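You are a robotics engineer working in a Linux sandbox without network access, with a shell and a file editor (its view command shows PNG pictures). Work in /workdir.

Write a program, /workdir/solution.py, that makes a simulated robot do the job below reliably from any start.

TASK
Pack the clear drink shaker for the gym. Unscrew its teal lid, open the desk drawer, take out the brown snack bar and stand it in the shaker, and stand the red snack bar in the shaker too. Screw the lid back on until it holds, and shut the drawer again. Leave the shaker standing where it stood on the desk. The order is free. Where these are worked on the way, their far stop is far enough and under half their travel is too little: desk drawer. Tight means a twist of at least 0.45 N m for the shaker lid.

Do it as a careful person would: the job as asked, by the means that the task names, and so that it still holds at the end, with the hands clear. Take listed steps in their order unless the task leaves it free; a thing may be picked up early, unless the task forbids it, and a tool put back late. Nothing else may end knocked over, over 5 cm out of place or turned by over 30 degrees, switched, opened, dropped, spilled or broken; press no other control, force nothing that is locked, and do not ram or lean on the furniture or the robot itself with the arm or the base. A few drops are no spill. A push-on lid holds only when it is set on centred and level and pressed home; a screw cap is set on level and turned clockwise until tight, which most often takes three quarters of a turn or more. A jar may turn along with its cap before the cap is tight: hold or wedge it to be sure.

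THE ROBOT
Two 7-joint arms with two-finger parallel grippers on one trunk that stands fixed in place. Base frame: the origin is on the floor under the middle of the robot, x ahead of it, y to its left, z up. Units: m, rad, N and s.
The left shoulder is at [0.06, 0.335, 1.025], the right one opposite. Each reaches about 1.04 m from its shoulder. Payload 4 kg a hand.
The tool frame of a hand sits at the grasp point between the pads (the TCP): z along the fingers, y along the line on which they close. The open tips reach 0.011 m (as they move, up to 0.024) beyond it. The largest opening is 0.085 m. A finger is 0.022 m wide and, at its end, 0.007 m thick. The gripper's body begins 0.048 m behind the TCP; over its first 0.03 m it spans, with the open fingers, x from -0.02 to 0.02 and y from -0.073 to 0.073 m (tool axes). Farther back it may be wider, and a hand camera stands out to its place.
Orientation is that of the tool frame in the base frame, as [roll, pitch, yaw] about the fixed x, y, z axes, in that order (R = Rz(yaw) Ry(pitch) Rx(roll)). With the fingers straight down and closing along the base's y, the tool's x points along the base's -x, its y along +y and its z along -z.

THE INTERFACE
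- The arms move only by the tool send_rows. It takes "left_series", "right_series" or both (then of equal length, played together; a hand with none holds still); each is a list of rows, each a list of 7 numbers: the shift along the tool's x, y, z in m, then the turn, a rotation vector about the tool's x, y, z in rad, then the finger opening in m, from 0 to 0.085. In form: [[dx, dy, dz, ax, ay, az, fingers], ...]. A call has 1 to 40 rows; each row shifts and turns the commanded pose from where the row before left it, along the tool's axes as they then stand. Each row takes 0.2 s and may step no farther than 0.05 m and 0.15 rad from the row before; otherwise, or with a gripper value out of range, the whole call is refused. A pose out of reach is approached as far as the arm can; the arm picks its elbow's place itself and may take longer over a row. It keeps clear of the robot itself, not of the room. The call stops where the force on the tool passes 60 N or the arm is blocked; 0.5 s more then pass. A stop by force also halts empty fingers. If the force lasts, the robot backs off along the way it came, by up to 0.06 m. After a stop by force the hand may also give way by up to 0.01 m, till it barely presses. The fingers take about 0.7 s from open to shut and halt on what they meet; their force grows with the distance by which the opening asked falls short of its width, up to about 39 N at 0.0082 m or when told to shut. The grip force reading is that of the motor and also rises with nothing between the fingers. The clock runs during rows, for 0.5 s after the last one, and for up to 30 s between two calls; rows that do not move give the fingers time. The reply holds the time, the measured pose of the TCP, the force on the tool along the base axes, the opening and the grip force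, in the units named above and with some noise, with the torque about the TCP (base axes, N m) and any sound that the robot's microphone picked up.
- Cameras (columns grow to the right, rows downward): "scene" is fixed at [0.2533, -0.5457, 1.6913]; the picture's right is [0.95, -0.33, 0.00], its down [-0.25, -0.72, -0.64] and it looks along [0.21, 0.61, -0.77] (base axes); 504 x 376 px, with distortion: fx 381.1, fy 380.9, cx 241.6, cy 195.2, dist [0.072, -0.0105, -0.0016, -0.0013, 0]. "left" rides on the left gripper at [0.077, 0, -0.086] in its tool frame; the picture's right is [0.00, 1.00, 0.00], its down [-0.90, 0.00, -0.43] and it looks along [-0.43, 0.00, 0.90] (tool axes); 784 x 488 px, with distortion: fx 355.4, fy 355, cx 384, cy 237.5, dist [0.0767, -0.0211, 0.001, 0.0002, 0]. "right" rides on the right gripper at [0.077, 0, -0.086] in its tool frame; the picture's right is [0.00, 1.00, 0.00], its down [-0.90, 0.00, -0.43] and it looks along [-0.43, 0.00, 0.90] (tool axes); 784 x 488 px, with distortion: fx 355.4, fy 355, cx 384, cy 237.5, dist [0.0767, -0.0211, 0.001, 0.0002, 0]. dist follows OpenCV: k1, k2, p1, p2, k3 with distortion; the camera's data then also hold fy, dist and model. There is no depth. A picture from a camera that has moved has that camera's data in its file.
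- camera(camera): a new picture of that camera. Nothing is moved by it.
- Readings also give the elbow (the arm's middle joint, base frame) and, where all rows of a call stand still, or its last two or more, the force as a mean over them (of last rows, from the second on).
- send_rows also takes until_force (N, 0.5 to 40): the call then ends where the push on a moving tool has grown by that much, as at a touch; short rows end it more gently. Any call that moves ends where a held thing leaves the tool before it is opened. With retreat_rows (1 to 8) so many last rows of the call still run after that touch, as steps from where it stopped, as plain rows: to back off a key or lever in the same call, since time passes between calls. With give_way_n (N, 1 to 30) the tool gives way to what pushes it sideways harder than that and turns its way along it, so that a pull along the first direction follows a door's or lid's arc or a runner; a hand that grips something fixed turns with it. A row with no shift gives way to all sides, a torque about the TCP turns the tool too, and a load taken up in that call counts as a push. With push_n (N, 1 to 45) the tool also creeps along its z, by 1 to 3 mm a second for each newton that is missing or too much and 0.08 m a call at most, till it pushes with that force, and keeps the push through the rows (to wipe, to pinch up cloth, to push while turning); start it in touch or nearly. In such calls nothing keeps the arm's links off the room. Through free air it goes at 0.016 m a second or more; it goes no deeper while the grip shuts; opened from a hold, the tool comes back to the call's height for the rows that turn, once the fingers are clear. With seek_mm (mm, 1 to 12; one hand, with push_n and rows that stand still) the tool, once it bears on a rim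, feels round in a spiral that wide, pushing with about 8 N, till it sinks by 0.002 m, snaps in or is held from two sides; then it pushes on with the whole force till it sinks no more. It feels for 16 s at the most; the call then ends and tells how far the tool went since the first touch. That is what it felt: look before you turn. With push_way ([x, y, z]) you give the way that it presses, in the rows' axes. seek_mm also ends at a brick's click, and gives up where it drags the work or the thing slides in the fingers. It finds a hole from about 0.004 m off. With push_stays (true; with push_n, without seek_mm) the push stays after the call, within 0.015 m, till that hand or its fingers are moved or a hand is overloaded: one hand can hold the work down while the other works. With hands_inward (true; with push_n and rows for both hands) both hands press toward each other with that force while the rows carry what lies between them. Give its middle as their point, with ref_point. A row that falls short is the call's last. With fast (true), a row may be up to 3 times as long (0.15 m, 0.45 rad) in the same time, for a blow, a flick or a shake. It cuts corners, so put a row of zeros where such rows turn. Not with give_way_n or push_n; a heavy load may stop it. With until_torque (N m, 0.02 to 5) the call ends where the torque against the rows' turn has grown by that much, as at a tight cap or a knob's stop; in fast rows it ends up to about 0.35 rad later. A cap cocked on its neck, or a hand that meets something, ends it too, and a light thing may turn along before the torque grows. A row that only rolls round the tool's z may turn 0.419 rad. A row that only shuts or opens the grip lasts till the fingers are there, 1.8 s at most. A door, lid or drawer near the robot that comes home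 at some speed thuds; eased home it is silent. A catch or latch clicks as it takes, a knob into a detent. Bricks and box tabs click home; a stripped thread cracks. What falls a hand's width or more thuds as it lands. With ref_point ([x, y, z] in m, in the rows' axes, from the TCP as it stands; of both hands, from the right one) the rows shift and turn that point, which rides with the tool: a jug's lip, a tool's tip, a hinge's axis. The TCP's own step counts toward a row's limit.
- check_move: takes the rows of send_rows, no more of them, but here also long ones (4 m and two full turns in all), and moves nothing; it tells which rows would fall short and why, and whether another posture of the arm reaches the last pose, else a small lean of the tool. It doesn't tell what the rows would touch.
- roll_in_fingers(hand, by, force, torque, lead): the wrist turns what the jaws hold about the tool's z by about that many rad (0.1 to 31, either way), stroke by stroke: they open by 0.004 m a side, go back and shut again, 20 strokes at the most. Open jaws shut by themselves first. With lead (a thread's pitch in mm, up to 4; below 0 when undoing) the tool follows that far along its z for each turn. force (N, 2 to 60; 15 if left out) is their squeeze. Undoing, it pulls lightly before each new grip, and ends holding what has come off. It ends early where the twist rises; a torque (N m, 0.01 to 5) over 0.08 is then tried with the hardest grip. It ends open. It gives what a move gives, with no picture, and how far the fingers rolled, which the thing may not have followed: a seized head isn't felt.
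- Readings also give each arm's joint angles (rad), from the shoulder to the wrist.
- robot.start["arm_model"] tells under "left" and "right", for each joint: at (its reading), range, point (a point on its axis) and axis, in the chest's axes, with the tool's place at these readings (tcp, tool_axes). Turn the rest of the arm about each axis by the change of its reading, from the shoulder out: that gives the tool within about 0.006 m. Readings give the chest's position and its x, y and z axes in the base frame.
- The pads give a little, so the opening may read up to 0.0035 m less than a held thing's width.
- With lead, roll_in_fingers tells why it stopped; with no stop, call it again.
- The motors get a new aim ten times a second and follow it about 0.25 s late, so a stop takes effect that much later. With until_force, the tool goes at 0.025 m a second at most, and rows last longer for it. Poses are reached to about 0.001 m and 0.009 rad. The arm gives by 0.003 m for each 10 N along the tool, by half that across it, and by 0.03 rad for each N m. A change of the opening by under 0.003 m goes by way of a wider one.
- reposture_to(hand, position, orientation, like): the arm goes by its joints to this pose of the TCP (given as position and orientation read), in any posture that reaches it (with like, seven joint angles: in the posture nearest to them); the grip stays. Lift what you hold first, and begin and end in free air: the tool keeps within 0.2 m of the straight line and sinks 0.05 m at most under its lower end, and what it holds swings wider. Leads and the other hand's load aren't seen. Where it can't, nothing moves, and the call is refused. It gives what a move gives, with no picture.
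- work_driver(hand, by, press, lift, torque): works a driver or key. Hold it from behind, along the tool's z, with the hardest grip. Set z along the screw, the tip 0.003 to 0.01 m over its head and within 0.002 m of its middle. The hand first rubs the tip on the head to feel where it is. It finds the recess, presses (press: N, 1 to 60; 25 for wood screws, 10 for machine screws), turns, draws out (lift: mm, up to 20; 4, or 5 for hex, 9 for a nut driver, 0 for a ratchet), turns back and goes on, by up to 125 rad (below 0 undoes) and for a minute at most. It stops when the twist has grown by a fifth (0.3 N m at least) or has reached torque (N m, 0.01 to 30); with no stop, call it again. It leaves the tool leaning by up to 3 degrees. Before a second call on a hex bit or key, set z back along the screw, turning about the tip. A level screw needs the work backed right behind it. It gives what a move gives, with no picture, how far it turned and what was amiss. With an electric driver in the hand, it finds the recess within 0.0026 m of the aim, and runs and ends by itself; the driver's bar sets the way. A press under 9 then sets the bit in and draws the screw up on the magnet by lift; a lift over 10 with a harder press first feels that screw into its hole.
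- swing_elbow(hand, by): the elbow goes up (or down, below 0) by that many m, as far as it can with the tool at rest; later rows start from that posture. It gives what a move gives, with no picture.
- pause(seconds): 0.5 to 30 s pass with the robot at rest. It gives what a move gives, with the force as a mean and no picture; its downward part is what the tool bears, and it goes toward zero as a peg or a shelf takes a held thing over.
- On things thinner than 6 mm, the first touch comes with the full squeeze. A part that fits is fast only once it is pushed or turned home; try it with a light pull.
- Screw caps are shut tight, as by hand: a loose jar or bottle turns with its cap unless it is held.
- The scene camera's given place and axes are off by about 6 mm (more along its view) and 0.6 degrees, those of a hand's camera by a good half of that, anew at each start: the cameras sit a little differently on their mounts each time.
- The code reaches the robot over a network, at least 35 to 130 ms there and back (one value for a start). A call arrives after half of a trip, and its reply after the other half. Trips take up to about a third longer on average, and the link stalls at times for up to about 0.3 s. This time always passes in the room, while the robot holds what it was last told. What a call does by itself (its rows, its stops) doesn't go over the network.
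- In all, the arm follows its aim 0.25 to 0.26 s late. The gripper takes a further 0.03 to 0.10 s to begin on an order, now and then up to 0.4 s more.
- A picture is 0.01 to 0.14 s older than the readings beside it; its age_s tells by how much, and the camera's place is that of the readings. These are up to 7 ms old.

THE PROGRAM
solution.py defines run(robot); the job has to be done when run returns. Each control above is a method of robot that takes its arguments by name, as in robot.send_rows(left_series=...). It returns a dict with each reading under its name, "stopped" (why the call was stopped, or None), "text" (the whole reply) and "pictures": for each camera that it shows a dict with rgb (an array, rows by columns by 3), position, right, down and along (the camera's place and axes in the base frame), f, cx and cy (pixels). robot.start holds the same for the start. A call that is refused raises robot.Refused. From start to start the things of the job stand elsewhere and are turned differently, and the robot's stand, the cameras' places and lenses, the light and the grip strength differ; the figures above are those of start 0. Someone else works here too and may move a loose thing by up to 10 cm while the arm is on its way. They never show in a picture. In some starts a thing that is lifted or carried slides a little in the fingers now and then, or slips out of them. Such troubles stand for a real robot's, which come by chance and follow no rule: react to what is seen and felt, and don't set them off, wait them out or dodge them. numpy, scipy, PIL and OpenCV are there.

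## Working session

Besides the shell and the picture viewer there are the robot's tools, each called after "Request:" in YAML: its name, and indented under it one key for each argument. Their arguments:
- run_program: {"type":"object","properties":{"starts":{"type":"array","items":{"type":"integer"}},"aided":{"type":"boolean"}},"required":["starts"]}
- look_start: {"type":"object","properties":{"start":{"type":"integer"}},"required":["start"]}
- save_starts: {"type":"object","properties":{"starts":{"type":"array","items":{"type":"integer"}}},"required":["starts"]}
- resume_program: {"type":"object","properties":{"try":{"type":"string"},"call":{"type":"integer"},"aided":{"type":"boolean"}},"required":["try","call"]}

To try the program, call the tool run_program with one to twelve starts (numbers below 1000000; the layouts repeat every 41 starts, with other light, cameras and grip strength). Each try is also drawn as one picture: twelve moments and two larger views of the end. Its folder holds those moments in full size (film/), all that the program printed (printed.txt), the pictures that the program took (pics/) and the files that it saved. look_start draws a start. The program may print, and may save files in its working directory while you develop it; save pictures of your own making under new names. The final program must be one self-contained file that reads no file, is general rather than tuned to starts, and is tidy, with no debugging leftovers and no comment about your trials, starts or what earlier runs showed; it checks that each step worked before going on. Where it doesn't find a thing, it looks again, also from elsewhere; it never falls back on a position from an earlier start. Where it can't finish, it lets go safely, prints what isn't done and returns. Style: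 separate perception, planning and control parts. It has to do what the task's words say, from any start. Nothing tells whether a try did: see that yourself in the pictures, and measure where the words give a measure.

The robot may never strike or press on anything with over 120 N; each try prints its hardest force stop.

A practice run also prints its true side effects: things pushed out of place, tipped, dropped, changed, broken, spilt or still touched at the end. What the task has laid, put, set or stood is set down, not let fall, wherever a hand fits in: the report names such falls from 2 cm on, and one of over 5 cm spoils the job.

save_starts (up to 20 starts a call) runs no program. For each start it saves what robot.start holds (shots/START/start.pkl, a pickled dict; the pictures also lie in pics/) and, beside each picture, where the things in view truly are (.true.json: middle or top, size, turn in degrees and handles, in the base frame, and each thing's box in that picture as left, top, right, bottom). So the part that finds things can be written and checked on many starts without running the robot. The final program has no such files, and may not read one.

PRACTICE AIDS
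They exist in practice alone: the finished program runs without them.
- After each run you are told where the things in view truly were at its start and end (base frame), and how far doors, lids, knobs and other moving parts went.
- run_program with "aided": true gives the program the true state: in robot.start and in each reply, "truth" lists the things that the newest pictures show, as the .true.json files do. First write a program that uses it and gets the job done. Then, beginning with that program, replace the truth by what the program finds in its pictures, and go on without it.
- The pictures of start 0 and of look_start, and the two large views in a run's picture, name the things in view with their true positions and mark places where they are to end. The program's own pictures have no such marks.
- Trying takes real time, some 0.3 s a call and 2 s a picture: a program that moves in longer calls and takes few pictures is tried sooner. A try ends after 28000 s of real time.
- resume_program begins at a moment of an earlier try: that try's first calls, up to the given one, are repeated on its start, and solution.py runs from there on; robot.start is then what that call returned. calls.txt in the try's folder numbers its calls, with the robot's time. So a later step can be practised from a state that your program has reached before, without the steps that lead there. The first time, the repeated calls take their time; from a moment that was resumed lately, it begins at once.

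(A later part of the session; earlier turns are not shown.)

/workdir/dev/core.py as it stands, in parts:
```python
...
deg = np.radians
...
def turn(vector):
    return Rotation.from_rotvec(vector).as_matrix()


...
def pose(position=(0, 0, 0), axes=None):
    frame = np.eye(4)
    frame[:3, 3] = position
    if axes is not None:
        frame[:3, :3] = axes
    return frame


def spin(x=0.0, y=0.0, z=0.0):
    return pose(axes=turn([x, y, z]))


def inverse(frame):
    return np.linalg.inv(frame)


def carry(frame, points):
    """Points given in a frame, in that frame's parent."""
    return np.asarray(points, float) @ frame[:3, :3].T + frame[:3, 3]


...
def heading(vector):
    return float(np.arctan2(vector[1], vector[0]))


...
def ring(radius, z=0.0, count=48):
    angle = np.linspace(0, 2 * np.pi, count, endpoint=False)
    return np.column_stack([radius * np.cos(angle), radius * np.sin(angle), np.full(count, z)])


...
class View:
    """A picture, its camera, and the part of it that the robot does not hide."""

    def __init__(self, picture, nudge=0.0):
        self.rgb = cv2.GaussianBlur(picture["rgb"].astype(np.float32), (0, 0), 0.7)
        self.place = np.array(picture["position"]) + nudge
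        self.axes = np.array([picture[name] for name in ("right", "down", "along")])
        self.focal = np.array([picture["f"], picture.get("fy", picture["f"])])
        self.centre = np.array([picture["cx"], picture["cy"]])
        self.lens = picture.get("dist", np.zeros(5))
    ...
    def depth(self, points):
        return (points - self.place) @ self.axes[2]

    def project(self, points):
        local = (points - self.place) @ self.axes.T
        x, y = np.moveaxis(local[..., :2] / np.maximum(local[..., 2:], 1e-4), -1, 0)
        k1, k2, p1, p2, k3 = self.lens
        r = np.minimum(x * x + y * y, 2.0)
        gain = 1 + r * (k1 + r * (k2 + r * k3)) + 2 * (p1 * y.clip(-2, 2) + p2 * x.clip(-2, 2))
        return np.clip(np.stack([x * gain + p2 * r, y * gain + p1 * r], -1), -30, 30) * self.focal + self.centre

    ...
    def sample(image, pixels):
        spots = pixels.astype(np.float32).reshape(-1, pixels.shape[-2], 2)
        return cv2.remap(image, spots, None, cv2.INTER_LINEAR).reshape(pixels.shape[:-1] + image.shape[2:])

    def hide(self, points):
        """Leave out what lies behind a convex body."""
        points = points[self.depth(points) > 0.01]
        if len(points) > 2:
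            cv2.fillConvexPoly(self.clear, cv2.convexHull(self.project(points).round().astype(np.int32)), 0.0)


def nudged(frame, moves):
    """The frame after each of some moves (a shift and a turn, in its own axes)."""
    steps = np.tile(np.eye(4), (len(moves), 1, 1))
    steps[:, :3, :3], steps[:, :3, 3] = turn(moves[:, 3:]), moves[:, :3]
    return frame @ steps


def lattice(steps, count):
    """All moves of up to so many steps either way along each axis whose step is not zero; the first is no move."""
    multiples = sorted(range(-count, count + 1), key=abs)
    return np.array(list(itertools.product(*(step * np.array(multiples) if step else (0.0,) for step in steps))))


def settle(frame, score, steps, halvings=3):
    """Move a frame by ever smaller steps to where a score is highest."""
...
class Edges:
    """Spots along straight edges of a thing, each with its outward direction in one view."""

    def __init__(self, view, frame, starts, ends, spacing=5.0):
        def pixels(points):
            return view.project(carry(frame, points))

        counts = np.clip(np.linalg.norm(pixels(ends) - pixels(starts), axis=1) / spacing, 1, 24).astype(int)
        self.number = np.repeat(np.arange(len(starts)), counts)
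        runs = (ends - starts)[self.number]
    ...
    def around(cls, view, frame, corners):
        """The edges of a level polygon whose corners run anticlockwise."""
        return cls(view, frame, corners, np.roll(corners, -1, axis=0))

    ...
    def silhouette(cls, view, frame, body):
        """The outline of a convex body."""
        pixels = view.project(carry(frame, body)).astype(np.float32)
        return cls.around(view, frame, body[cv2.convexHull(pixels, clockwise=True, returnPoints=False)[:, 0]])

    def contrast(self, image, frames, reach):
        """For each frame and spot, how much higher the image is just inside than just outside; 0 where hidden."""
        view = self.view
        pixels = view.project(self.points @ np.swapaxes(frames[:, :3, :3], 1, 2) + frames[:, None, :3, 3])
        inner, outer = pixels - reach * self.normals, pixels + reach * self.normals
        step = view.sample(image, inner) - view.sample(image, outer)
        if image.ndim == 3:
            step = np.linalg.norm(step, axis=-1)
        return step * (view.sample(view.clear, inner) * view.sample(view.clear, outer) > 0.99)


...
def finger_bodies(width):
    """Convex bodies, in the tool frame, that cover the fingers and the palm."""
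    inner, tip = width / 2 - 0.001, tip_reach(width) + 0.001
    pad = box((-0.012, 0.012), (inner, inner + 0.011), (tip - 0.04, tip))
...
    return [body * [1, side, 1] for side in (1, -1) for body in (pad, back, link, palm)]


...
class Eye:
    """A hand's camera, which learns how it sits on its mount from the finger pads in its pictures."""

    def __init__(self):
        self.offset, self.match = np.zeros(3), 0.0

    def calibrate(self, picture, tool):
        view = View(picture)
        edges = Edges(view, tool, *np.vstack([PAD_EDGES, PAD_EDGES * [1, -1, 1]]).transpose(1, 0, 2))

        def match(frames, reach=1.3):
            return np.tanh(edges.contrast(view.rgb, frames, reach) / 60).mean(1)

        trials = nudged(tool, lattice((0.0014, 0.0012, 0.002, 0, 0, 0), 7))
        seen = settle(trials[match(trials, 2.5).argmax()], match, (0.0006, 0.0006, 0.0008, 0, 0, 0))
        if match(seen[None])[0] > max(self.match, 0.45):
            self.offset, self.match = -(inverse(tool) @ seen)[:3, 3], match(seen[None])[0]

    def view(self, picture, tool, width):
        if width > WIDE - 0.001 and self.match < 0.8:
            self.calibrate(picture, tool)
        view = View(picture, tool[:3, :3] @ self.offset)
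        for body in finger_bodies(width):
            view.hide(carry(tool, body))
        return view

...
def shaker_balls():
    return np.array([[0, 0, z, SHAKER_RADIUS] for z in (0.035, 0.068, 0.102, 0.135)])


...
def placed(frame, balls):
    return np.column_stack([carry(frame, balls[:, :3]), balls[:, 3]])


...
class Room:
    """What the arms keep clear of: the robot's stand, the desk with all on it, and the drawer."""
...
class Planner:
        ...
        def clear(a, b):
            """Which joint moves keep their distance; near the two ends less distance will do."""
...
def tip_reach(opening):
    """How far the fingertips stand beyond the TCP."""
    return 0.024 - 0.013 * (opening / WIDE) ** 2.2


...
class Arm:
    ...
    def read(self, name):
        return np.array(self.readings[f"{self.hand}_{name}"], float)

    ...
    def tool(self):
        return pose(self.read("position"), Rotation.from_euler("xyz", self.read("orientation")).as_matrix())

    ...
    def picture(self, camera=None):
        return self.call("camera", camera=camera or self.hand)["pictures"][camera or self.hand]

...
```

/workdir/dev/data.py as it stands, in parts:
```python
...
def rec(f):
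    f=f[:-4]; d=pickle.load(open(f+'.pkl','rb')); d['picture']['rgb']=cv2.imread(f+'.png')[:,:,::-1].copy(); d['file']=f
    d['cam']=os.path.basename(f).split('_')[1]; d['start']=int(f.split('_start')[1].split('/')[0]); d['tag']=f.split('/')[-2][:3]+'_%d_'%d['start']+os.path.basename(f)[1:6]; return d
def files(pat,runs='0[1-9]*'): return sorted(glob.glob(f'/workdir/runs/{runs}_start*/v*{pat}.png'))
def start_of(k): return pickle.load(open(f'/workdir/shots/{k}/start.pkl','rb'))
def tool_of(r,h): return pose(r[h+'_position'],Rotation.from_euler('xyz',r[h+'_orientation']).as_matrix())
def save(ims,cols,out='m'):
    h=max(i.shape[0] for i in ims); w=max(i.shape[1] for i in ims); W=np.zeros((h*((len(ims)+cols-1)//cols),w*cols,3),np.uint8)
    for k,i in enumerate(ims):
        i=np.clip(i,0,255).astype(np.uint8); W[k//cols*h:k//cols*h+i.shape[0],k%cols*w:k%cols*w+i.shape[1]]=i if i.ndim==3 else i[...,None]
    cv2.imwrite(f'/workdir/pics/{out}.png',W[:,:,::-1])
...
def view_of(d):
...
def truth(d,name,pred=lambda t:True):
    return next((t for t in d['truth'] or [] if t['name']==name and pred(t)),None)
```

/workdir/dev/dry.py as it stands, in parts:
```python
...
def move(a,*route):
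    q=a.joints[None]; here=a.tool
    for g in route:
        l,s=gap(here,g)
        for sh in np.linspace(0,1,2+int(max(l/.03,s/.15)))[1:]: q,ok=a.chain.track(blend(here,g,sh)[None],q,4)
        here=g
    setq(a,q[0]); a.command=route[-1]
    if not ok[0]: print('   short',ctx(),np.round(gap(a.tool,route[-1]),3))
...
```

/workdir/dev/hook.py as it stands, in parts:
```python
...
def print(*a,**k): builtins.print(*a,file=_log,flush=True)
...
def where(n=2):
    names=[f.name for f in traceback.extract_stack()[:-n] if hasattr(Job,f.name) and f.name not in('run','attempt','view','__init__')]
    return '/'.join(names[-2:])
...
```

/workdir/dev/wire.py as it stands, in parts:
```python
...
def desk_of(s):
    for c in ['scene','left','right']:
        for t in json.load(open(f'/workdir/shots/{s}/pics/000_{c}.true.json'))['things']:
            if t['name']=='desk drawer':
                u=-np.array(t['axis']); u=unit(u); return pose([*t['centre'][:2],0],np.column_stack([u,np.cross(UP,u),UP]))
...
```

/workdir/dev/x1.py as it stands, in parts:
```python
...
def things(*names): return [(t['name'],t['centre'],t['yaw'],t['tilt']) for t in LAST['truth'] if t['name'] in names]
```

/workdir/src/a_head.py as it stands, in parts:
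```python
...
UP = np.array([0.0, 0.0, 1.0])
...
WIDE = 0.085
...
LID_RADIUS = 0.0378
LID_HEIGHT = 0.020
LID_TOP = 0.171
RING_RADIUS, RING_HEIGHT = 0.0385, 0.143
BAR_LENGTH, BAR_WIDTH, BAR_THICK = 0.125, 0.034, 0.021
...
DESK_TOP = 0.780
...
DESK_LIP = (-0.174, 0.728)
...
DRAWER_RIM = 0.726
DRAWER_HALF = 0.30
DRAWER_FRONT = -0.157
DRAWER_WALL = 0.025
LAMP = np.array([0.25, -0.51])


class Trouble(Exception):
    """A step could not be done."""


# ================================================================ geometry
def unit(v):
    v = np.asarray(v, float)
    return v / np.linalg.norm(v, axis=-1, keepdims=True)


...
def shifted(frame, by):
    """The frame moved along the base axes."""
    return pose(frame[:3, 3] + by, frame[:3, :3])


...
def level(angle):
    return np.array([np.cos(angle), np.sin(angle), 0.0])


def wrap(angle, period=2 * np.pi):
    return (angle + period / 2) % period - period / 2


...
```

View /workdir/pics/m.png

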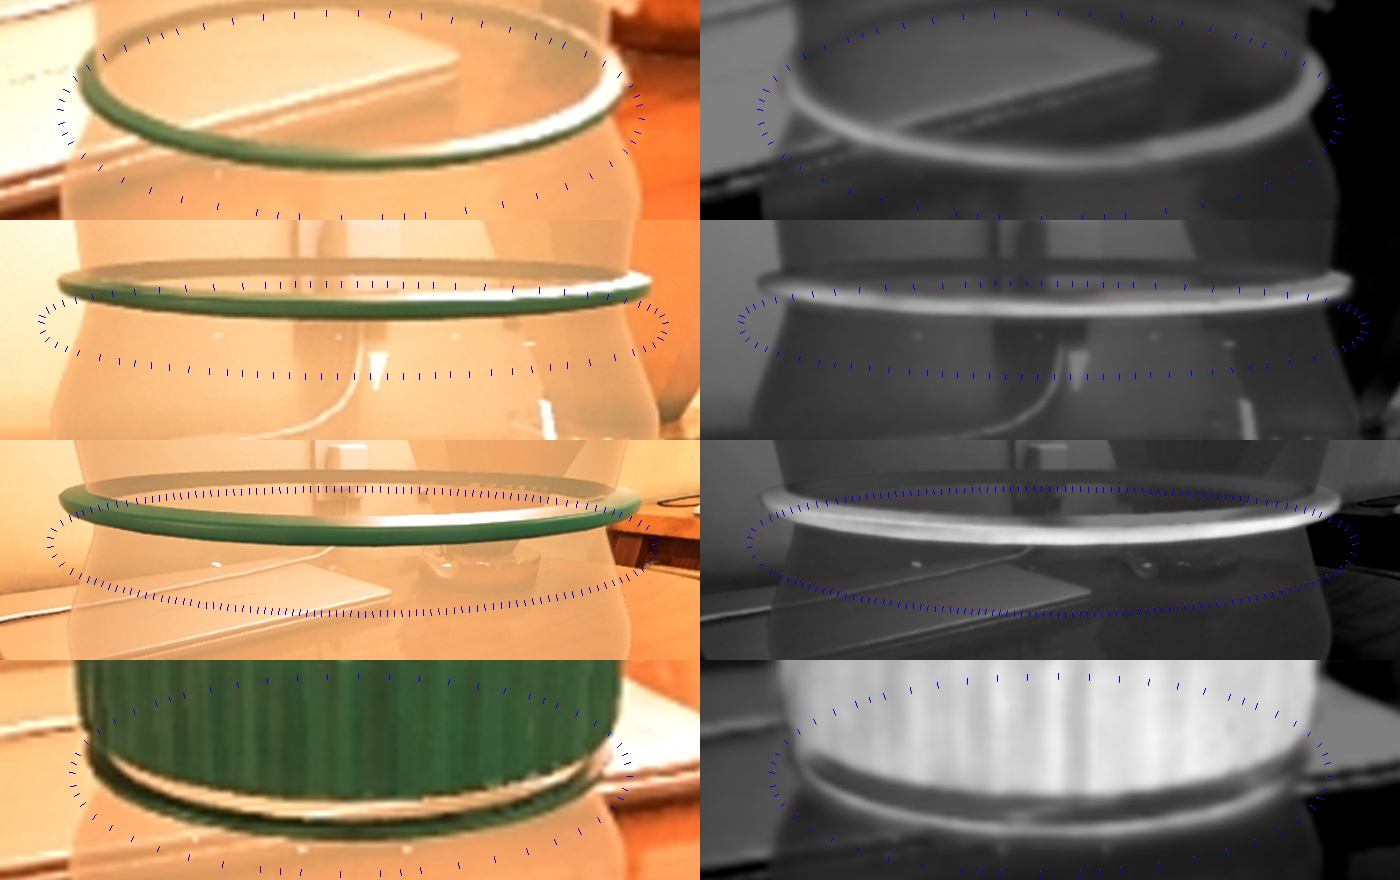

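```bash
cd /workdir/dev; cat > ringfit.py <<'E'
from data import *
def teal(v):
    r,g,b=np.moveaxis(v.rgb,-1,0); return np.clip((g-r)/(g+r+20)+.25,0,.5)*2
def torus(R,r,h): return np.vstack([ring(R+r*np.cos(a),h+r*np.sin(a),48) for a in np.arange(8)*np.pi/4])
S=[]
for f in files('take_shaker*'):
    d=rec(f)
    if d['cam']=='scene' or 'overview' in f: continue
    t=truth(d,'drink shaker')
    if not t: continue
    v=view_of(d); F=pose([*t['centre'][:2],.78]); dist=np.linalg.norm((v.place-F[:3,3])[:2]); S.append((d,v,F,dist,teal(v)+(1-v.rgb[...,0]/255)))
for R,r in [(.0368,.0011),(.0364,.0011),(.0368,.0008),(.0364,.0014)]:
    out=[]
    for d,v,F,dist,T in S[::2]:
        X=F@spin(z=heading(F[:3,3]-v.place))@pose([0,0,.1475]); G=X; body=torus(R,r,0)
        for reach,st in((3,.001),(1.3,.0005)):
            e=Edges.silhouette(v,G,body); G=settle(G,lambda Fs:np.tanh(e.contrast(T,Fs,reach).clip(0)/.3).mean(1),(st*2,st/2,st/2,0,0,0))
        out.append([dist,d['capped'],*(1000*(inverse(X)@G)[:3,3]),np.tanh(e.contrast(T,G[None],1.3).clip(0)/.3).mean()])
    o=np.array(out); print(R,r)
    for lo,hi in((0,.11),(.11,.2),(.2,.4)):
      for c in (0,1):
        m=o[(o[:,0]>lo)&(o[:,0]<hi)&(o[:,1]==c)]; print('  ',c,len(m),np.median(m[:,2:],0).round(2),m[:,2:].std(0).round(2),end='|')
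      print()
E
python ringfit.py
```

```text
0.0368 0.0011
   0 28 [ 1.25 -0.03 -0.41  0.66] [1.   0.76 0.41 0.08]|   1 7 [1.   0.31 0.13 0.53] [1.38 1.07 0.52 0.14]|
   0 17 [ 2.75 -0.25 -0.62  0.71] [10.31  0.76  1.48  0.08]|   1 16 [ 3.    0.22 -0.78  0.63] [3.01 0.91 0.66 0.04]|
   0 28 [ 1.25  0.06 -0.69  0.72] [1.15 0.66 0.82 0.07]|   1 7 [-0.25  0.69  1.19  0.6 ] [2.77 0.56 1.35 0.04]|
0.0364 0.0011
   0 28 [ 0.5   0.   -0.34  0.66] [1.02 0.78 0.4  0.08]|   1 7 [0.25 0.44 0.25 0.54] [0.64 0.81 0.43 0.14]|
   0 17 [ 1.   -0.25 -0.5   0.71] [8.44 1.02 1.25 0.08]|   1 16 [ 1.37  0.19 -0.66  0.62] [2.85 0.9  0.63 0.04]|
   0 28 [-1.25  0.09  0.16  0.72] [1.06 0.65 0.8  0.07]|   1 7 [-2.75  0.75  2.    0.6 ] [2.78 0.56 1.39 0.04]|
0.0368 0.0008
   0 28 [-0.13 -0.06 -0.19  0.66] [0.99 0.74 0.42 0.08]|   1 7 [0.25 0.5  0.   0.54] [1.31 1.03 0.48 0.1 ]|
   0 17 [ 0.5  -0.12 -0.37  0.7 ] [6.96 0.88 1.16 0.08]|   1 16 [ 1.25  0.22 -0.81  0.65] [3.14 0.94 0.7  0.04]|
   0 28 [-1.    0.06  0.22  0.72] [1.1  0.66 0.83 0.07]|   1 7 [-1.25  0.69  1.19  0.59] [2.41 0.57 1.25 0.04]|
0.0364 0.0014
   0 28 [ 3.25  0.31 -0.69  0.63] [2.54 1.49 0.39 0.08]|   1 7 [2.   0.37 0.19 0.53] [4.26 2.27 0.47 0.14]|
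   0 17 [ 5.75 -0.5  -0.75  0.69] [3.51 1.37 0.54 0.07]|   1 16 [ 3.75  0.16 -0.84  0.6 ] [3.13 1.02 0.64 0.04]|
   0 28 [ 1.5   0.09 -0.62  0.71] [0.96 0.67 0.8  0.07]|   1 7 [-3.    0.75  2.25  0.6 ] [3.03 0.51 1.5  0.05]|
```

```bash
cd /workdir/dev; cat > bv.py <<'E'
from data import *
ims=[]; n=0
for f in files('view_from*')+files('take_bar-close_in'):
    d=rec(f); t=truth(d,'snack bar',lambda t:t['centre'][2]<.7)
    if not t: continue
    v=view_of(d); c=np.array(t['centre']); 
    if v.depth(c)<.05 or np.linalg.norm(v.place-c)>.5: continue
    u,w=np.meshgrid(np.arange(-.1,.1,.001),np.arange(-.06,.06,.001)); px=v.project(carry(pose(c,turn([0,0,deg(t['yaw'])])),np.stack([u,w,0*u+.004],-1)))
    if v.sample(v.clear,px)[45:75,40:160].mean()<.7: continue
    n+=1
    if n%2: continue
    o=v.sample(v.rgb,px); r,g,b=np.moveaxis(o,-1,0); h=(g-b)/(np.maximum(r-b,0)+8); ims+= [np.hstack([o,np.dstack([h*300]*3)])]
print(len(ims)); save(ims[:28],4)
E
python bv.py
```

```text
34
```

View /workdir/pics/m.png

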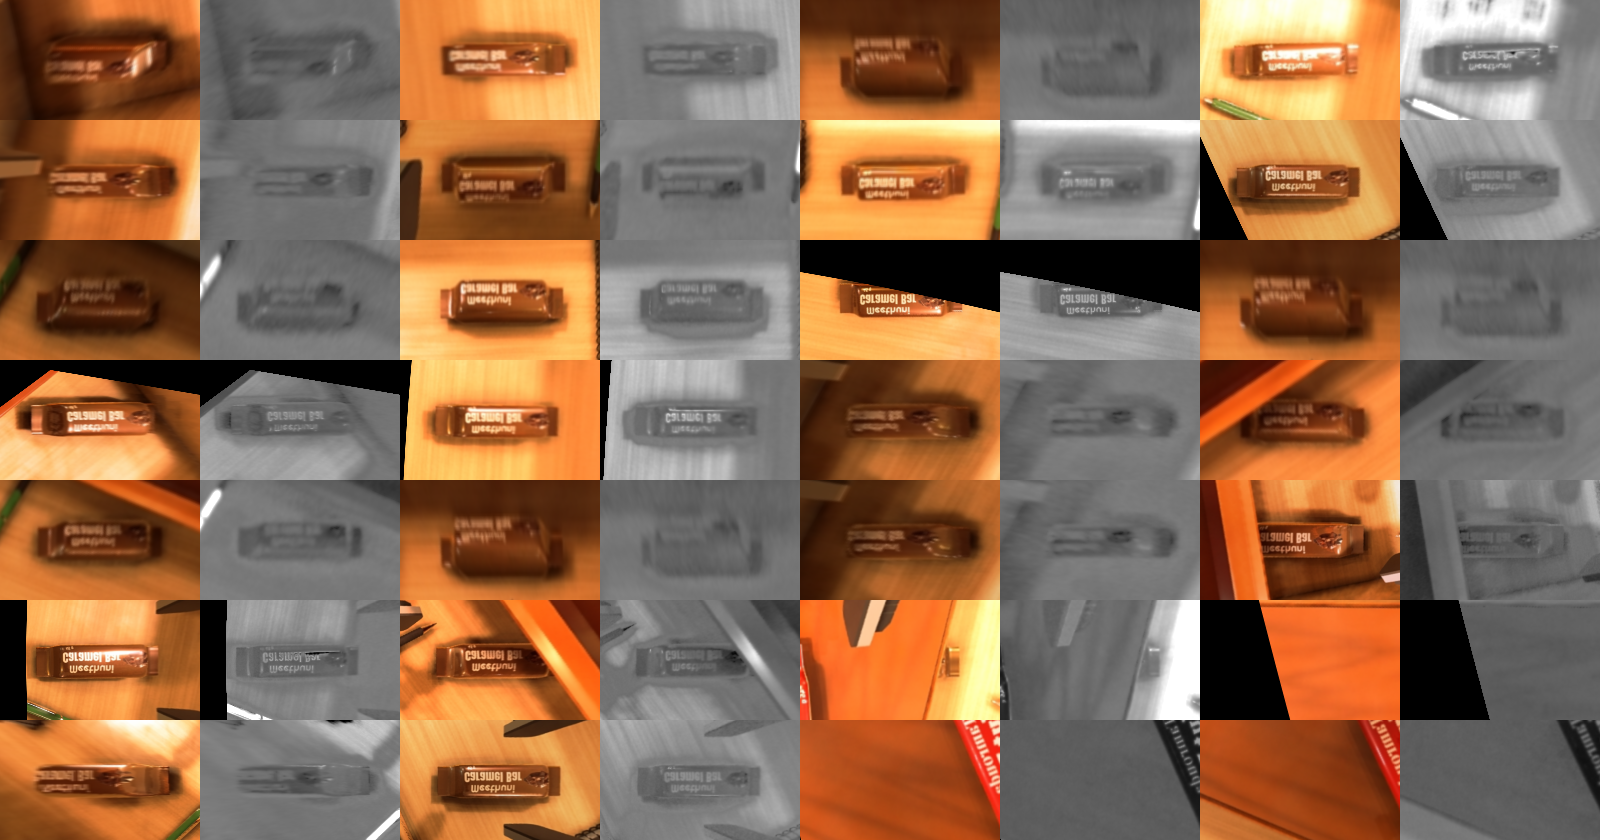

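```bash
cd /workdir && python - <<'E'
s=open('src/a_head.py').read()
s=s.replace("RING_RADIUS, RING_HEIGHT = 0.0385, 0.143","RING_RADIUS, RING_TUBE, RING_HEIGHT = 0.0368, 0.0009, 0.1473")
s=s.replace("LAMP = np.array([0.25, -0.51])\n",'''LAMP = np.array([0.25, -0.51])
LAPTOP = np.array([(0.205, 0.012, 0.795), (0.205, -0.327, 0.795), (0.43, -0.327, 0.795), (0.43, 0.012, 0.795)])
DESK_OUTLINE = np.array([(x, y, DESK_TOP) for x, y in (
    (-0.167, 0.385), (-0.157, -0.465), (-0.11, -0.55), (-0.03, -0.64), (0.05, -0.685), (0.12, -0.695), (0.22, -0.675),
    (0.31, -0.62), (0.375, -0.53), (0.425, -0.40), (0.415, 0.32), (0.35, 0.45), (0.27, 0.55), (0.17, 0.595),
    (0.05, 0.59), (-0.04, 0.54), (-0.12, 0.46))])
''')
open('src/a_head.py','w').write(s)
E
cat > src/b_see.py <<'E'

# ================================================================ perception

def sample(image, pixels):
    spots = pixels.astype(np.float32).reshape(-1, pixels.shape[-2], 2)
    parts = [cv2.remap(image, spots[i:i + 30000], None, cv2.INTER_LINEAR) for i in range(0, len(spots), 30000)]
    return np.concatenate(parts).reshape(pixels.shape[:-1] + image.shape[2:])


def disc(size):
    return cv2.getStructuringElement(cv2.MORPH_ELLIPSE, (int(size) | 1,) * 2)


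class View:
    """A picture, its camera, and the part of it that the robot does not hide."""

    def __init__(self, picture, nudge=0.0):
        self.rgb = cv2.GaussianBlur(picture["rgb"].astype(np.float32), (0, 0), 0.7)
        self.place = np.array(picture["position"]) + nudge
        self.axes = np.array([picture[name] for name in ("right", "down", "along")])
        self.focal = np.array([picture["f"], picture.get("fy", picture["f"])])
        self.centre = np.array([picture["cx"], picture["cy"]])
        self.lens = picture.get("dist", np.zeros(5))
        self.clear = np.ones(self.rgb.shape[:2], np.float32)

    def project(self, points):
        local = (points - self.place) @ self.axes.T
        x, y = np.moveaxis(local[..., :2] / np.maximum(local[..., 2:], 1e-4), -1, 0)
        k1, k2, p1, p2, k3 = self.lens
        r = np.minimum(x * x + y * y, 2.0)
        gain = 1 + r * (k1 + r * (k2 + r * k3)) + 2 * (p1 * y.clip(-2, 2) + p2 * x.clip(-2, 2))
        return np.clip(np.stack([x * gain + p2 * r, y * gain + p1 * r], -1), -30, 30) * self.focal + self.centre

    def hide(self, points):
        """Leave out what lies behind a convex body."""
        points = points[(points - self.place) @ self.axes[2] > 0.01]
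        if len(points) > 2:
            cv2.fillConvexPoly(self.clear, cv2.convexHull(self.project(points).round().astype(np.int32)), 0.0)

    def hide_balls(self, balls):
        for *centre, radius in balls:
            self.hide(centre + 1.05 * radius * unit(lattice((1, 1, 1), 1)[1:]))


class Plan:
    """A view redrawn on a rectangle in the level plane of a frame, as if seen from above."""

    def __init__(self, view, frame, low, high, pitch):
        self.frame, self.low, self.pitch = frame, np.array(low), pitch
        self.eye = carry(inverse(frame), view.place)
        x, y = np.meshgrid(*(np.arange(a, b, pitch) for a, b in zip(low, high)))
        self.spots = np.dstack([x, y, np.zeros_like(x)])
        pixels = view.project(carry(frame, self.spots))
        self.rgb, self.clear = sample(view.rgb, pixels), np.float32(sample(view.clear, pixels) > 0.99)

    def project(self, points):
        ray = carry(inverse(self.frame), points) - self.eye
        return ((self.eye - ray * self.eye[2] / np.minimum(ray[..., 2:], -1e-3))[..., :2] - self.low) / self.pitch

    def crossings(self, height):
        """Where the lines of sight to the spots pass a height above the floor."""
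        share = min(1.0, (height - self.frame[2, 3]) / self.eye[2])
        return np.moveaxis(self.spots + share * (self.eye - self.spots), -1, 0)[:2]

    def covered(self, body):
        """The part of the plan that a convex body covers."""
        hull = cv2.convexHull(self.project(body).round().astype(np.int32))
        return cv2.fillConvexPoly(np.zeros_like(self.clear), hull, 1.0)


def nudged(frame, moves):
    """The frame after each of some moves (a shift and a turn, in its own axes)."""
    steps = np.tile(np.eye(4), (len(moves), 1, 1))
    steps[:, :3, :3], steps[:, :3, 3] = turn(moves[:, 3:]), moves[:, :3]
    return frame @ steps


def lattice(steps, count):
    """All moves of up to so many steps either way along each axis whose step is not zero; the first is no move."""
    multiples = np.array(sorted(range(-count, count + 1), key=abs))
    return np.array(list(itertools.product(*(step * multiples if step else (0.0,) for step in steps))))


def settle(frame, score, steps, count=2):
    """Move a frame to where a score is highest: over a lattice of moves first, and on by ever smaller steps."""
    moves = lattice(steps, count)
    for size in (1, 0.5, 0.5, 0.25, 0.25, 0.125):
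        trials = nudged(frame, moves)
        frame = trials[score(trials).argmax()]
        moves = size * lattice(steps, 1)
    return frame


def carry_all(frames, points):
    return points @ np.swapaxes(frames[:, :3, :3], 1, 2) + frames[:, None, :3, 3]


class Edges:
    """Spots along straight edges of a thing, each with its outward direction in one view."""

    def __init__(self, view, frame, starts, ends, spacing=5.0):
        def pixels(points):
            return view.project(carry(frame, points))

        counts = np.clip(np.linalg.norm(pixels(ends) - pixels(starts), axis=1) / spacing, 1, 40).astype(int)
        runs = np.repeat(ends - starts, counts, axis=0)
        shares = np.concatenate([(np.arange(count) + 0.5) / count for count in counts])
        self.points = np.repeat(starts, counts, axis=0) + runs * shares[:, None]
        self.normals = unit(pixels(self.points + 0.01 * runs) - pixels(self.points) + 1e-9)[:, ::-1] * [-1, 1]
        self.view = view

    @classmethod
    def around(cls, view, frame, corners):
        """The edges of a level polygon whose corners run anticlockwise."""
        return cls(view, frame, corners, np.roll(corners, -1, axis=0))

    @classmethod
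    def silhouette(cls, view, frame, body):
        """The outline of a convex body."""
        pixels = view.project(carry(frame, body)).astype(np.float32)
        return cls.around(view, frame, body[cv2.convexHull(pixels, clockwise=True, returnPoints=False)[:, 0]])

    def contrast(self, image, frames, reach):
        """For each frame and spot, how much higher the image is just inside than just outside; 0 where hidden."""
        pixels = self.view.project(carry_all(frames, self.points))
        inner, outer = pixels - reach * self.normals, pixels + reach * self.normals
        step = sample(image, inner) - sample(image, outer)
        if image.ndim == 3:
            step = np.linalg.norm(step, axis=-1)
        return step * (sample(self.view.clear, inner) * sample(self.view.clear, outer) > 0.99)

    def match(self, image, reach, scale):
        """A score for frames, from 0 to 1: the share of the edges that shows a contrast of about this scale."""
        return lambda frames: np.tanh(self.contrast(image, frames, reach).clip(0) / scale).mean(1)


def box(x, y, z):
    return np.array(list(itertools.product(x, y, z)))


def finger_bodies(width):
    """Convex bodies, in the tool frame, that cover the fingers and the palm."""
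    inner, tip = width / 2 - 0.001, tip_reach(width) + 0.001
    pad = box((-0.012, 0.012), (inner, inner + 0.011), (tip - 0.04, tip))
    heel = box((-0.014, 0.016), (inner, inner + 0.021), (tip - 0.036,))
    back = np.vstack([heel, box((-0.008, 0.008), (inner + 0.016,), (tip - 0.006,))])
    link = np.vstack([heel, box((-0.02, 0.02), (0.008, 0.058 + 0.2 * width), (-0.06,))])
    palm = box((-0.02, 0.034), (0, 0.03), (-0.07, -0.058))
    return [body * [1, side, 1] for side in (1, -1) for body in (pad, back, link, palm)]


# Straight edges of a fully open finger's pad, in the tool frame: start and end of each.
PAD_EDGES = np.array([
    [(0.011, 0.0442, -0.026), (0.011, 0.0442, 0.006)], [(0.011, 0.0493, -0.026), (0.011, 0.0493, 0.006)],
    [(0.011, 0.0445, -0.0264), (0.011, 0.049, -0.0264)], [(0.011, 0.0435, 0.0079), (0.011, 0.0485, 0.0079)],
    [(-0.011, 0.0427, -0.02), (-0.011, 0.0427, 0.005)], [(-0.006, 0.0425, 0.0108), (0.007, 0.0425, 0.0108)]])


class Eye:
    """A hand's camera, which learns how it sits on its mount from the finger pads in its pictures."""

    def __init__(self):
        self.offset, self.match = np.zeros(3), 0.45

    def calibrate(self, picture, tool):
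        view = View(picture)
        edges = Edges(view, tool, *np.vstack([PAD_EDGES, PAD_EDGES * [1, -1, 1]]).transpose(1, 0, 2), spacing=3.0)
        seen = settle(tool, edges.match(view.rgb, 2.5, 60), (0.0014, 0.0012, 0.002, 0, 0, 0), 7)
        match = edges.match(view.rgb, 1.3, 60)
        seen = settle(seen, match, (0.0005, 0.0005, 0.0007, 0, 0, 0))
        if match(seen[None])[0] > self.match:
            self.offset, self.match = -(inverse(tool) @ seen)[:3, 3], match(seen[None])[0]

    def view(self, picture, tool, width):
        if width > WIDE - 0.001 and self.match < 0.8:
            self.calibrate(picture, tool)
        view = View(picture, tool[:3, :3] @ self.offset)
        for body in finger_bodies(width):
            view.hide(carry(tool, body))
        return view


# ---------------------------------------------------------------- the desk

def woodiness(rgb):
    return rgb[..., 0] - rgb[..., 1]


def find_desk(views):
    """The desk's frame, from the outline of its red wooden top and of the laptop on it, or None."""
    pitch, half = 0.01, 90
    plans = [Plan(view, pose(DESK_TOP * UP), (-0.1, -1.5), (2.0, 1.8), pitch) for view in views]
    seen = sum(plan.clear for plan in plans)
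    wood = sum(woodiness(plan.rgb) * plan.clear for plan in plans) / np.maximum(seen, 1)
    vote = np.float32(np.tanh(6 * (wood / max(1.0, np.percentile(wood[seen > 0], 97)) - 0.62)) * (seen > 0))
    options = []
    for yaw in deg(np.arange(-75, 76, 3)):
        top, laptop = (cv2.fillPoly(np.zeros((2 * half + 1,) * 2, np.float32),
                                    [(carry(spin(z=yaw), corners)[:, :2] / pitch + half).round().astype(np.int32)], 1.0)
                       for corners in (DESK_OUTLINE, LAPTOP))
        pattern = 2 * (top - 2 * laptop * top) - cv2.dilate(top, disc(0.16 / pitch))
        score = cv2.filter2D(vote, -1, pattern / top.sum(), borderType=cv2.BORDER_CONSTANT)
        options.append((score.max(), pose(plans[0].spots.reshape(-1, 3)[score.argmax()]) @ spin(z=yaw)))
    score, desk = max(options, key=lambda option: option[0])
    for reach, step, count in ((4.0, 0.012, 4), (2.0, 0.004, 2)):
        parts = [(Edges.around(view, desk, corners), sign * woodiness(view.rgb))
                 for view in views for corners, sign in ((DESK_OUTLINE, 1), (LAPTOP, -1))]
        desk = settle(desk, lambda frames: sum(np.tanh(edges.contrast(image, frames, reach).clip(0) / 50).sum(1)
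                                               for edges, image in parts), (step, step, 0, 0, 0, 1.5 * step), count)
    LOG["desk"] = score
    return desk if score > 0.4 else None


# ---------------------------------------------------------------- the shaker and its lid

LID_BODY = np.vstack([ring(LID_RADIUS, z) for z in (0.0, LID_HEIGHT)])
RING_BODY = np.vstack([ring(RING_RADIUS + r, z) for r, z, _ in ring(RING_TUBE, count=8)])
CAPPED_BODY = np.vstack([RING_BODY, LID_BODY + (LID_TOP - LID_HEIGHT - RING_HEIGHT) * UP])


def tealness(rgb):
    """0 on wood, a half on white or grey, 1 on the lid's teal."""
    red, green = rgb[..., 0], rgb[..., 1]
    return np.clip(0.5 + 2 * (green - red) / (green + red + 20), 0, 1)


def dark_tealness(rgb):
    return tealness(rgb) + 1 - rgb[..., 0] / 255


def near_arc(radius, z, spread=70):
    """Points on the side of a circle that faces -x."""
    return np.array([-radius * level(angle) + z * UP for angle in deg(np.linspace(-spread, spread, 7))])


def facing_frames(view, desk, height, near):
    """Frames at a height all over the desk, or around a place on it, with x pointing away from the camera."""
    middle = (0.1, -0.05) if near is None else carry(inverse(desk), near[:3, 3])[:2]
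    half = (0.27, 0.65) if near is None else (0.14, 0.14)
    x, y = np.meshgrid(*(np.arange(m - h, m + h, 0.005 if near is None else 0.003) for m, h in zip(middle, half)))
    places = carry(desk, np.column_stack([x.ravel(), y.ravel(), np.full(x.size, height)]))
    away = places - view.place
    moves = np.column_stack([places, np.zeros((x.size, 2)), np.arctan2(away[:, 1], away[:, 0])])
    return nudged(np.eye(4), moves[np.hypot(away[:, 0], away[:, 1]) > 0.02])


def values_at(view, image, frames, points):
    return sample(image * view.clear, view.project(carry_all(frames, points)))


def lid_likeness(view, frames):
    """How well a teal band with nothing teal beside it stands on each frame."""
    teal = tealness(view.rgb)
    band = np.vstack([near_arc(LID_RADIUS, z) for z in (0.005, 0.014)] + [ring(0.03, LID_HEIGHT, 8)])
    beside = box((-0.015, 0.015), (-LID_RADIUS - 0.007, LID_RADIUS + 0.007), (0.005, 0.015))
    around = np.vstack([beside, near_arc(LID_RADIUS + 0.008, -0.01, 40)])
    return values_at(view, teal, frames, band).mean(1) - 0.7 * values_at(view, teal, frames, around).mean(1)


def ring_likeness(view, frames):
    """How well a thin teal line runs along the near side of a ring on each frame."""
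    image = cv2.dilate(dark_tealness(view.rgb), disc(3))
    on, above, below = (values_at(view, image, frames, near_arc(RING_RADIUS + out, z, 85))
                        for out, z in ((0, 0), (-0.004, 0.005), (0.004, -0.005)))
    green = values_at(view, cv2.dilate(tealness(view.rgb), disc(3)), frames, near_arc(RING_RADIUS, 0, 85)).mean(1)
    return np.tanh((on - np.maximum(above, below)).clip(0) / 0.3).mean(1) * np.clip(green / 0.6, 0, 1)


def likeliest(views, likeness, desk, height, near):
    """The highest likeness, and the view and the frame that have it."""
    options = []
    for view in views:
        frames = facing_frames(view, desk, height, near)
        scores = likeness(view, frames)
        options.append((scores.max(), view, frames[scores.argmax()]))
    return max(options, key=lambda option: option[0])


def fit_outline(view, frame, body, steps, count):
    """Fit a teal body's outline to a view; gives the frame and the match."""
    image = dark_tealness(view.rgb)
    frame = settle(frame, Edges.silhouette(view, frame, body).match(image, 1.6, 0.3), steps, count)
    match = Edges.silhouette(view, frame, body).match(image, 1.3, 0.3)
    frame = settle(frame, match, np.multiply(steps, 0.5))
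    return frame, match(frame[None])[0]


def find_shaker(views, desk, capped, near=None):
    """The frame of the shaker standing on the desk, from its teal lid or the teal ring round its neck, or None."""
    likeness, height = (lid_likeness, LID_TOP - LID_HEIGHT) if capped else (ring_likeness, RING_HEIGHT)
    score, view, frame = likeliest(views, likeness, desk, DESK_TOP + height, near)
    close = np.linalg.norm(frame[:3, 3] - view.place) < 0.35
    frame, match = fit_outline(view, shifted(frame, (RING_HEIGHT - height) * UP), CAPPED_BODY if capped else RING_BODY,
                               (0.002, 0.0008, 0.0006, 0, 0, 0) if close else (0.003, 0.002, 0, 0, 0, 0), 8)
    LOG["shaker"] = score, match, frame[2, 3] - DESK_TOP - RING_HEIGHT
    return pose([*frame[:2, 3], DESK_TOP]) if score > 0.4 and match > 0.3 else None


def find_lid(views, desk, near=None):
    """The frame of the lid lying on the desk, or None."""
    score, view, frame = likeliest(views, lid_likeness, desk, DESK_TOP, near)
    frame, match = fit_outline(view, frame, LID_BODY, (0.001, 0.001, 0, 0, 0, 0), 9)
    LOG["lid"] = score, match
    return pose(frame[:3, 3]) if score > 0.4 and match > 0.3 else None


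# ---------------------------------------------------------------- the bars

BAR_BODY = np.vstack([box((-0.0625, 0.0625), (-0.016, 0.016), (0,)),
                      box((-0.043, 0.043), (-0.017, 0.017), (-0.007, 0.007)),
                      box((-0.04, 0.04), (-0.012, 0.012), (-0.0105, 0.0105))])


def hue(rgb):
    """0 for red, 1 for yellow; white glare leaves it as it is."""
    return np.clip((rgb[..., 1] - rgb[..., 2]) / (np.maximum(rgb[..., 0] - rgb[..., 2], 0) + 8), 0, 0.6)


def wrapper_tone(plan):
    """High on a wrapper, which is darker and redder than the wood under it; its light lettering is wiped out."""
    tone = -np.log(plan.rgb[..., 1] + 10) - 3 * hue(plan.rgb)
    return cv2.morphologyEx(tone, cv2.MORPH_CLOSE, disc(0.007 / plan.pitch))


def surface_plan(view, room, surface, near):
    """The desk's top or the drawer's floor, or the part around a place, with all left out that hides it."""
    front = DRAWER_FRONT + DRAWER_WALL - room.pulled
    low, high = ((-0.17, -0.7), (0.43, 0.6)) if surface == DESK_TOP else ((front, -DRAWER_HALF), (0.05, DRAWER_HALF))
    if near is not None:
        middle = carry(inverse(room.desk), near[:3, 3])[:2]
        low, high = middle - 0.2, middle + 0.2
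    plan = Plan(view, shifted(room.desk, (surface + BAR_THICK / 2) * UP), low, high, 0.0015)
    if surface == DESK_TOP:
        lamp = np.vstack([ring(0.12, z) + [*LAMP, 0] for z in (DESK_TOP, DESK_TOP + 0.02)])
        plan.clear *= plan.covered(carry(room.desk, DESK_OUTLINE * [0.96, 0.99, 1])) * (1 - plan.covered(carry(room.desk, lamp)))
        plan.clear *= 1 - cv2.dilate(plan.covered(carry(room.desk, LAPTOP)), disc(0.03 / plan.pitch))
        for name in room.things.keys() & {"shaker", "lid"}:
            plan.clear *= 1 - plan.covered((room.things[name][:, None, :3] + room.things[name][:, None, 3:] * 1.1
                                            * unit(lattice((1, 1, 1), 1)[1:])).reshape(-1, 3))
    else:
        for height in (surface + BAR_THICK / 2, DRAWER_RIM):
            x, y = plan.crossings(height)
            plan.clear *= (x > front + 0.003) & (np.abs(y) < DRAWER_HALF - 0.003) & (x < 0.25 - room.pulled)
        for height in (DESK_LIP[1], DESK_TOP):
            plan.clear *= plan.crossings(height)[0] < DESK_LIP[0] - 0.005 * (height < DESK_TOP)
    return plan


def bar_candidates(plan, tone):
    """The few frames at which a patch of a bar's size stands out most from the surface around it."""
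    shown = plan.clear[::2, ::2]
    small, pitch, half = cv2.blur(tone, (3, 3))[::2, ::2], 2 * plan.pitch, 32
    ground = cv2.dilate(cv2.erode(np.where(shown > 0, small, 9), disc(0.08 / pitch)), disc(0.08 / pitch))
    relief = np.tanh((small - ground).clip(0) / 0.6) * shown
    x, y = np.meshgrid(*[pitch * np.arange(-half, half + 1)] * 2)
    yaws, scores = deg(np.arange(0, 180, 10)), []
    for yaw in yaws:
        along, across = np.abs(x * np.cos(yaw) + y * np.sin(yaw)), np.abs(y * np.cos(yaw) - x * np.sin(yaw))
        inside = (along < 0.056) & (across < 0.016)
        beside = (along < 0.056) & (across > 0.026) & (across < 0.042)
        beyond = (along > 0.07) & (along < 0.09) & (across < 0.02)
        pattern = inside / inside.sum() - 0.5 * beside / beside.sum() - 0.5 * beyond / beyond.sum()
        scores.append(cv2.filter2D(relief, -1, np.float32(pattern), borderType=cv2.BORDER_CONSTANT))
    best, turned = np.max(scores, axis=0), np.argmax(scores, axis=0)
    for _ in range(3):
        row, column = np.unravel_index(best.argmax(), best.shape)
        if best[row, column] > 0.15:
            yield best[row, column], plan.frame @ pose(plan.spots[2 * row, 2 * column]) @ spin(z=yaws[turned[row, column]])
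        cv2.circle(best, (int(column), int(row)), int(0.05 / pitch), 0.0, -1)


def find_bar(views, room, name, surface, near=None):
    """The frame of the red or the brown bar lying on a surface, or None; its x keeps close to that of near."""
    options = []
    for view in views:
        plan = surface_plan(view, room, surface, near)
        tone = wrapper_tone(plan)
        for likeness, frame in bar_candidates(plan, tone):
            for reach, step, count in ((2.5, 0.002, 5), (1.3, 0.001, 2)):
                match = Edges.silhouette(plan, frame, BAR_BODY).match(tone, reach, 0.15 * reach)
                frame = settle(frame, match, (1.5 * step, step, 0, 0, 0, 15 * step), count)
            colours = plan.rgb[plan.covered(carry(frame, 0.8 * BAR_BODY)) * plan.clear > 0]
            red = np.median(hue(colours)) if len(colours) else 1
            options.append((likeness + match(frame[None])[0], frame, likeness, red, np.median(colours, 0) if len(colours) else 0))
    LOG["bar"] = options
    options = [option for option in options if (option[3] < 0.17) == (name == "red bar")]
    score, frame = max(options, key=lambda option: option[0], default=(0, None))[:2]
    if score < 0.7:
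        return None
    return frame @ spin(z=np.pi) if near is not None and frame[:3, 0] @ near[:3, 0] < 0 else frame
LOG = {}
E
./build stub x4; cd dev; rm -rf cache; cat > tdesk.py <<'E'
from data import *
from wire import desk_of
for run in sorted(glob.glob('/workdir/runs/%s_start*'%sys.argv[1])):
    ds=[rec(f) for f in sorted(glob.glob(run+'/v*.png'))[:3]]; vs=[view_of(d) for d in ds if d['cam']!='scene']; k=ds[0]['start']; t=time.time()
    D=find_desk(vs); T=desk_of(k%41)
    if D is None: print(k,'none',LOG['desk']); continue
    E=inverse(T)@D; s=find_shaker(vs,D,True); ts=next(x for x in(truth(d,'drink shaker') for d in ds) if x)
    room=Room(); room.desk=D
    if s is not None: room.things['shaker']=placed(s,shaker_balls())
    b=find_bar(vs,room,'red bar',.78); tb=next(x for x in(truth(d,'snack bar') for d in ds) if x)
    print(k,'desk %.2f'%LOG['desk'],(E[:2,3]*1000).round(),np.degrees(heading(E[:3,0])).round(1),'| shaker',np.round(LOG['shaker'][:2],2),None if s is None else (1000*(s[:2,3]-ts['centre'][:2])).round(),
      '| bar',None if b is None else ((1000*(b[:2,3]-tb['centre'][:2])).round().tolist(),round(np.degrees(wrap(heading(b[:3,0])-deg(tb['yaw']),np.pi)))),[(round(float(o[0]),2),round(float(o[3]),2)) for o in LOG['bar']],'%.1fs'%(time.time()-t))
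E
python tdesk.py 022
```

```text
42 desk 0.93 [-8.  5.] -0.0 | shaker [0.47 0.93] [6. 2.] | bar ([-4.0, -4.0], -2) [(1.01, 0.3), (0.84, 0.31), (0.94, 0.28), (1.43, 0.13), (0.92, 0.18), (0.72, 0.31)] 5.3s
44 desk 0.97 [0. 2.] 0.3 | shaker [0.54 0.84] [ 1. -1.] | bar ([-10.0, 6.0], -1) [(1.42, 0.15), (0.63, 0.29), (0.75, 0.23), (0.95, 0.3), (0.88, 0.32), (0.74, 0.31)] 5.5s
50 desk 0.91 [-15.  -5.] 0.3 | shaker [0.66 0.96] [-8. -9.] | bar ([-15.0, 20.0], -1) [(1.72, 0.14), (0.95, 0.32), (0.9, 0.32), (0.99, 0.18), (0.54, 0.29), (0.58, 0.32)] 4.8s
51 desk 0.96 [-5.  1.] -0.1 | shaker [0.38 0.28] None | bar ([-16.0, 1.0], -3) [(1.28, 0.17), (0.78, 0.3), (0.7, 0.3), (0.77, 0.3), (0.71, 0.3), (0.84, 0.21)] 5.0s
53 desk 0.97 [-16.   6.] 0.7 | shaker [0.38 0.6 ] None | bar ([-5.0, -1.0], -2) [(0.54, 0.3), (0.68, 0.22), (0.66, 0.32), (1.42, 0.15), (0.9, 0.32), (0.88, 0.26)] 5.3s
54 desk 0.94 [-9. -7.] 0.7 | shaker [0.6  0.98] [ 0. -1.] | bar ([-20.0, -10.0], 2) [(0.96, 0.2), (0.88, 0.3), (0.75, 0.03), (1.06, 0.14), (0.79, 0.3), (0.69, 0.3)] 4.8s
55 desk 0.90 [-16.  11.] -0.1 | shaker [0.32 0.11] None | bar ([-13.0, -3.0], -2) [(1.03, 0.24), (1.12, 0.16), (0.84, 0.25), (1.38, 0.11), (0.9, 0.16), (0.91, 0.14)] 5.3s
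61 desk 0.73 [1. 3.] 0.1 | shaker [0.26 0.18] None | bar ([-3.0, 1.0], 0) [(1.46, 0.12), (0.8, 0.15), (0.76, 0.23), (0.73, 0.34), (0.59, 0.35), (0.48, 0.34)] 5.2s
62 desk 1.02 [-8. -9.] 0.1 | shaker [0.49 0.67] [14. 16.] | bar ([-1.0, 4.0], -3) [(1.28, 0.16), (0.97, 0.3), (0.97, 0.17), (1.5, 0.11), (0.83, 0.31), (0.91, 0.15)] 5.0s
71 desk 1.06 [-8. -7.] 0.9 | shaker [0.47 0.68] [-2. -3.] | bar ([-22.0, -1.0], -7) [(1.1, 0.16), (0.95, 0.31), (0.91, 0.31), (0.65, 0.32), (0.86, 0.2), (0.63, 0.28)] 4.9s
78 desk 1.01 [-2.  1.] 0.4 | shaker [0.52 0.92] [-3.  2.] | bar ([-15.0, 4.0], -8) [(1.03, 0.02), (1.06, 0.14), (0.86, 0.31), (0.87, 0.34), (0.74, 0.33), (0.53, 0.33)] 5.0s
80 desk 0.96 [-14. -22.] 0.6 | shaker [0.5  0.94] [ -8. -10.] | bar ([-14.0, 18.0], 5) [(1.59, 0.14), (0.91, 0.32), (0.92, 0.18), (1.4, 0.16), (0.87, 0.33), (0.78, 0.32)] 5.0s
```

```bash
cd /workdir/dev; cat > vb.py <<'E'
from data import *
from wire import desk_of
ims=[]
for k in (42,50,71,61):
  for f in sorted(glob.glob(f'/workdir/runs/022_start{k}/v*.png'))[1:3]:
    d=rec(f); v=view_of(d); room=Room(); room.desk=desk_of(k%41); ts=truth(d,'drink shaker')
    if ts: room.things['shaker']=placed(pose([*ts['centre'][:2],.78]),shaker_balls())
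    p=surface_plan(v,room,.78,None); tone=wrapper_tone(p); im=p.rgb*(.35+.65*p.clear[...,None]); im=im.astype(np.uint8).copy()
    for s,F in bar_candidates(p,tone):
        px=p.project(carry(F,BAR_BODY)); cv2.polylines(im,[cv2.convexHull(px.astype(np.int32))],True,(0,255,255),1); cv2.putText(im,'%.2f'%s,tuple(px[0].astype(int)),0,.6,(255,255,255),1)
    ims+=[im[100:780:,:330][::1], np.dstack([(tone+6.3)*100*p.clear]*3)[100:780,:330]]
save([cv2.resize(np.clip(i,0,255).astype(np.uint8),None,fx=.7,fy=.7) for i in ims],8)
E
python vb.py
```

```text
(no output)
```

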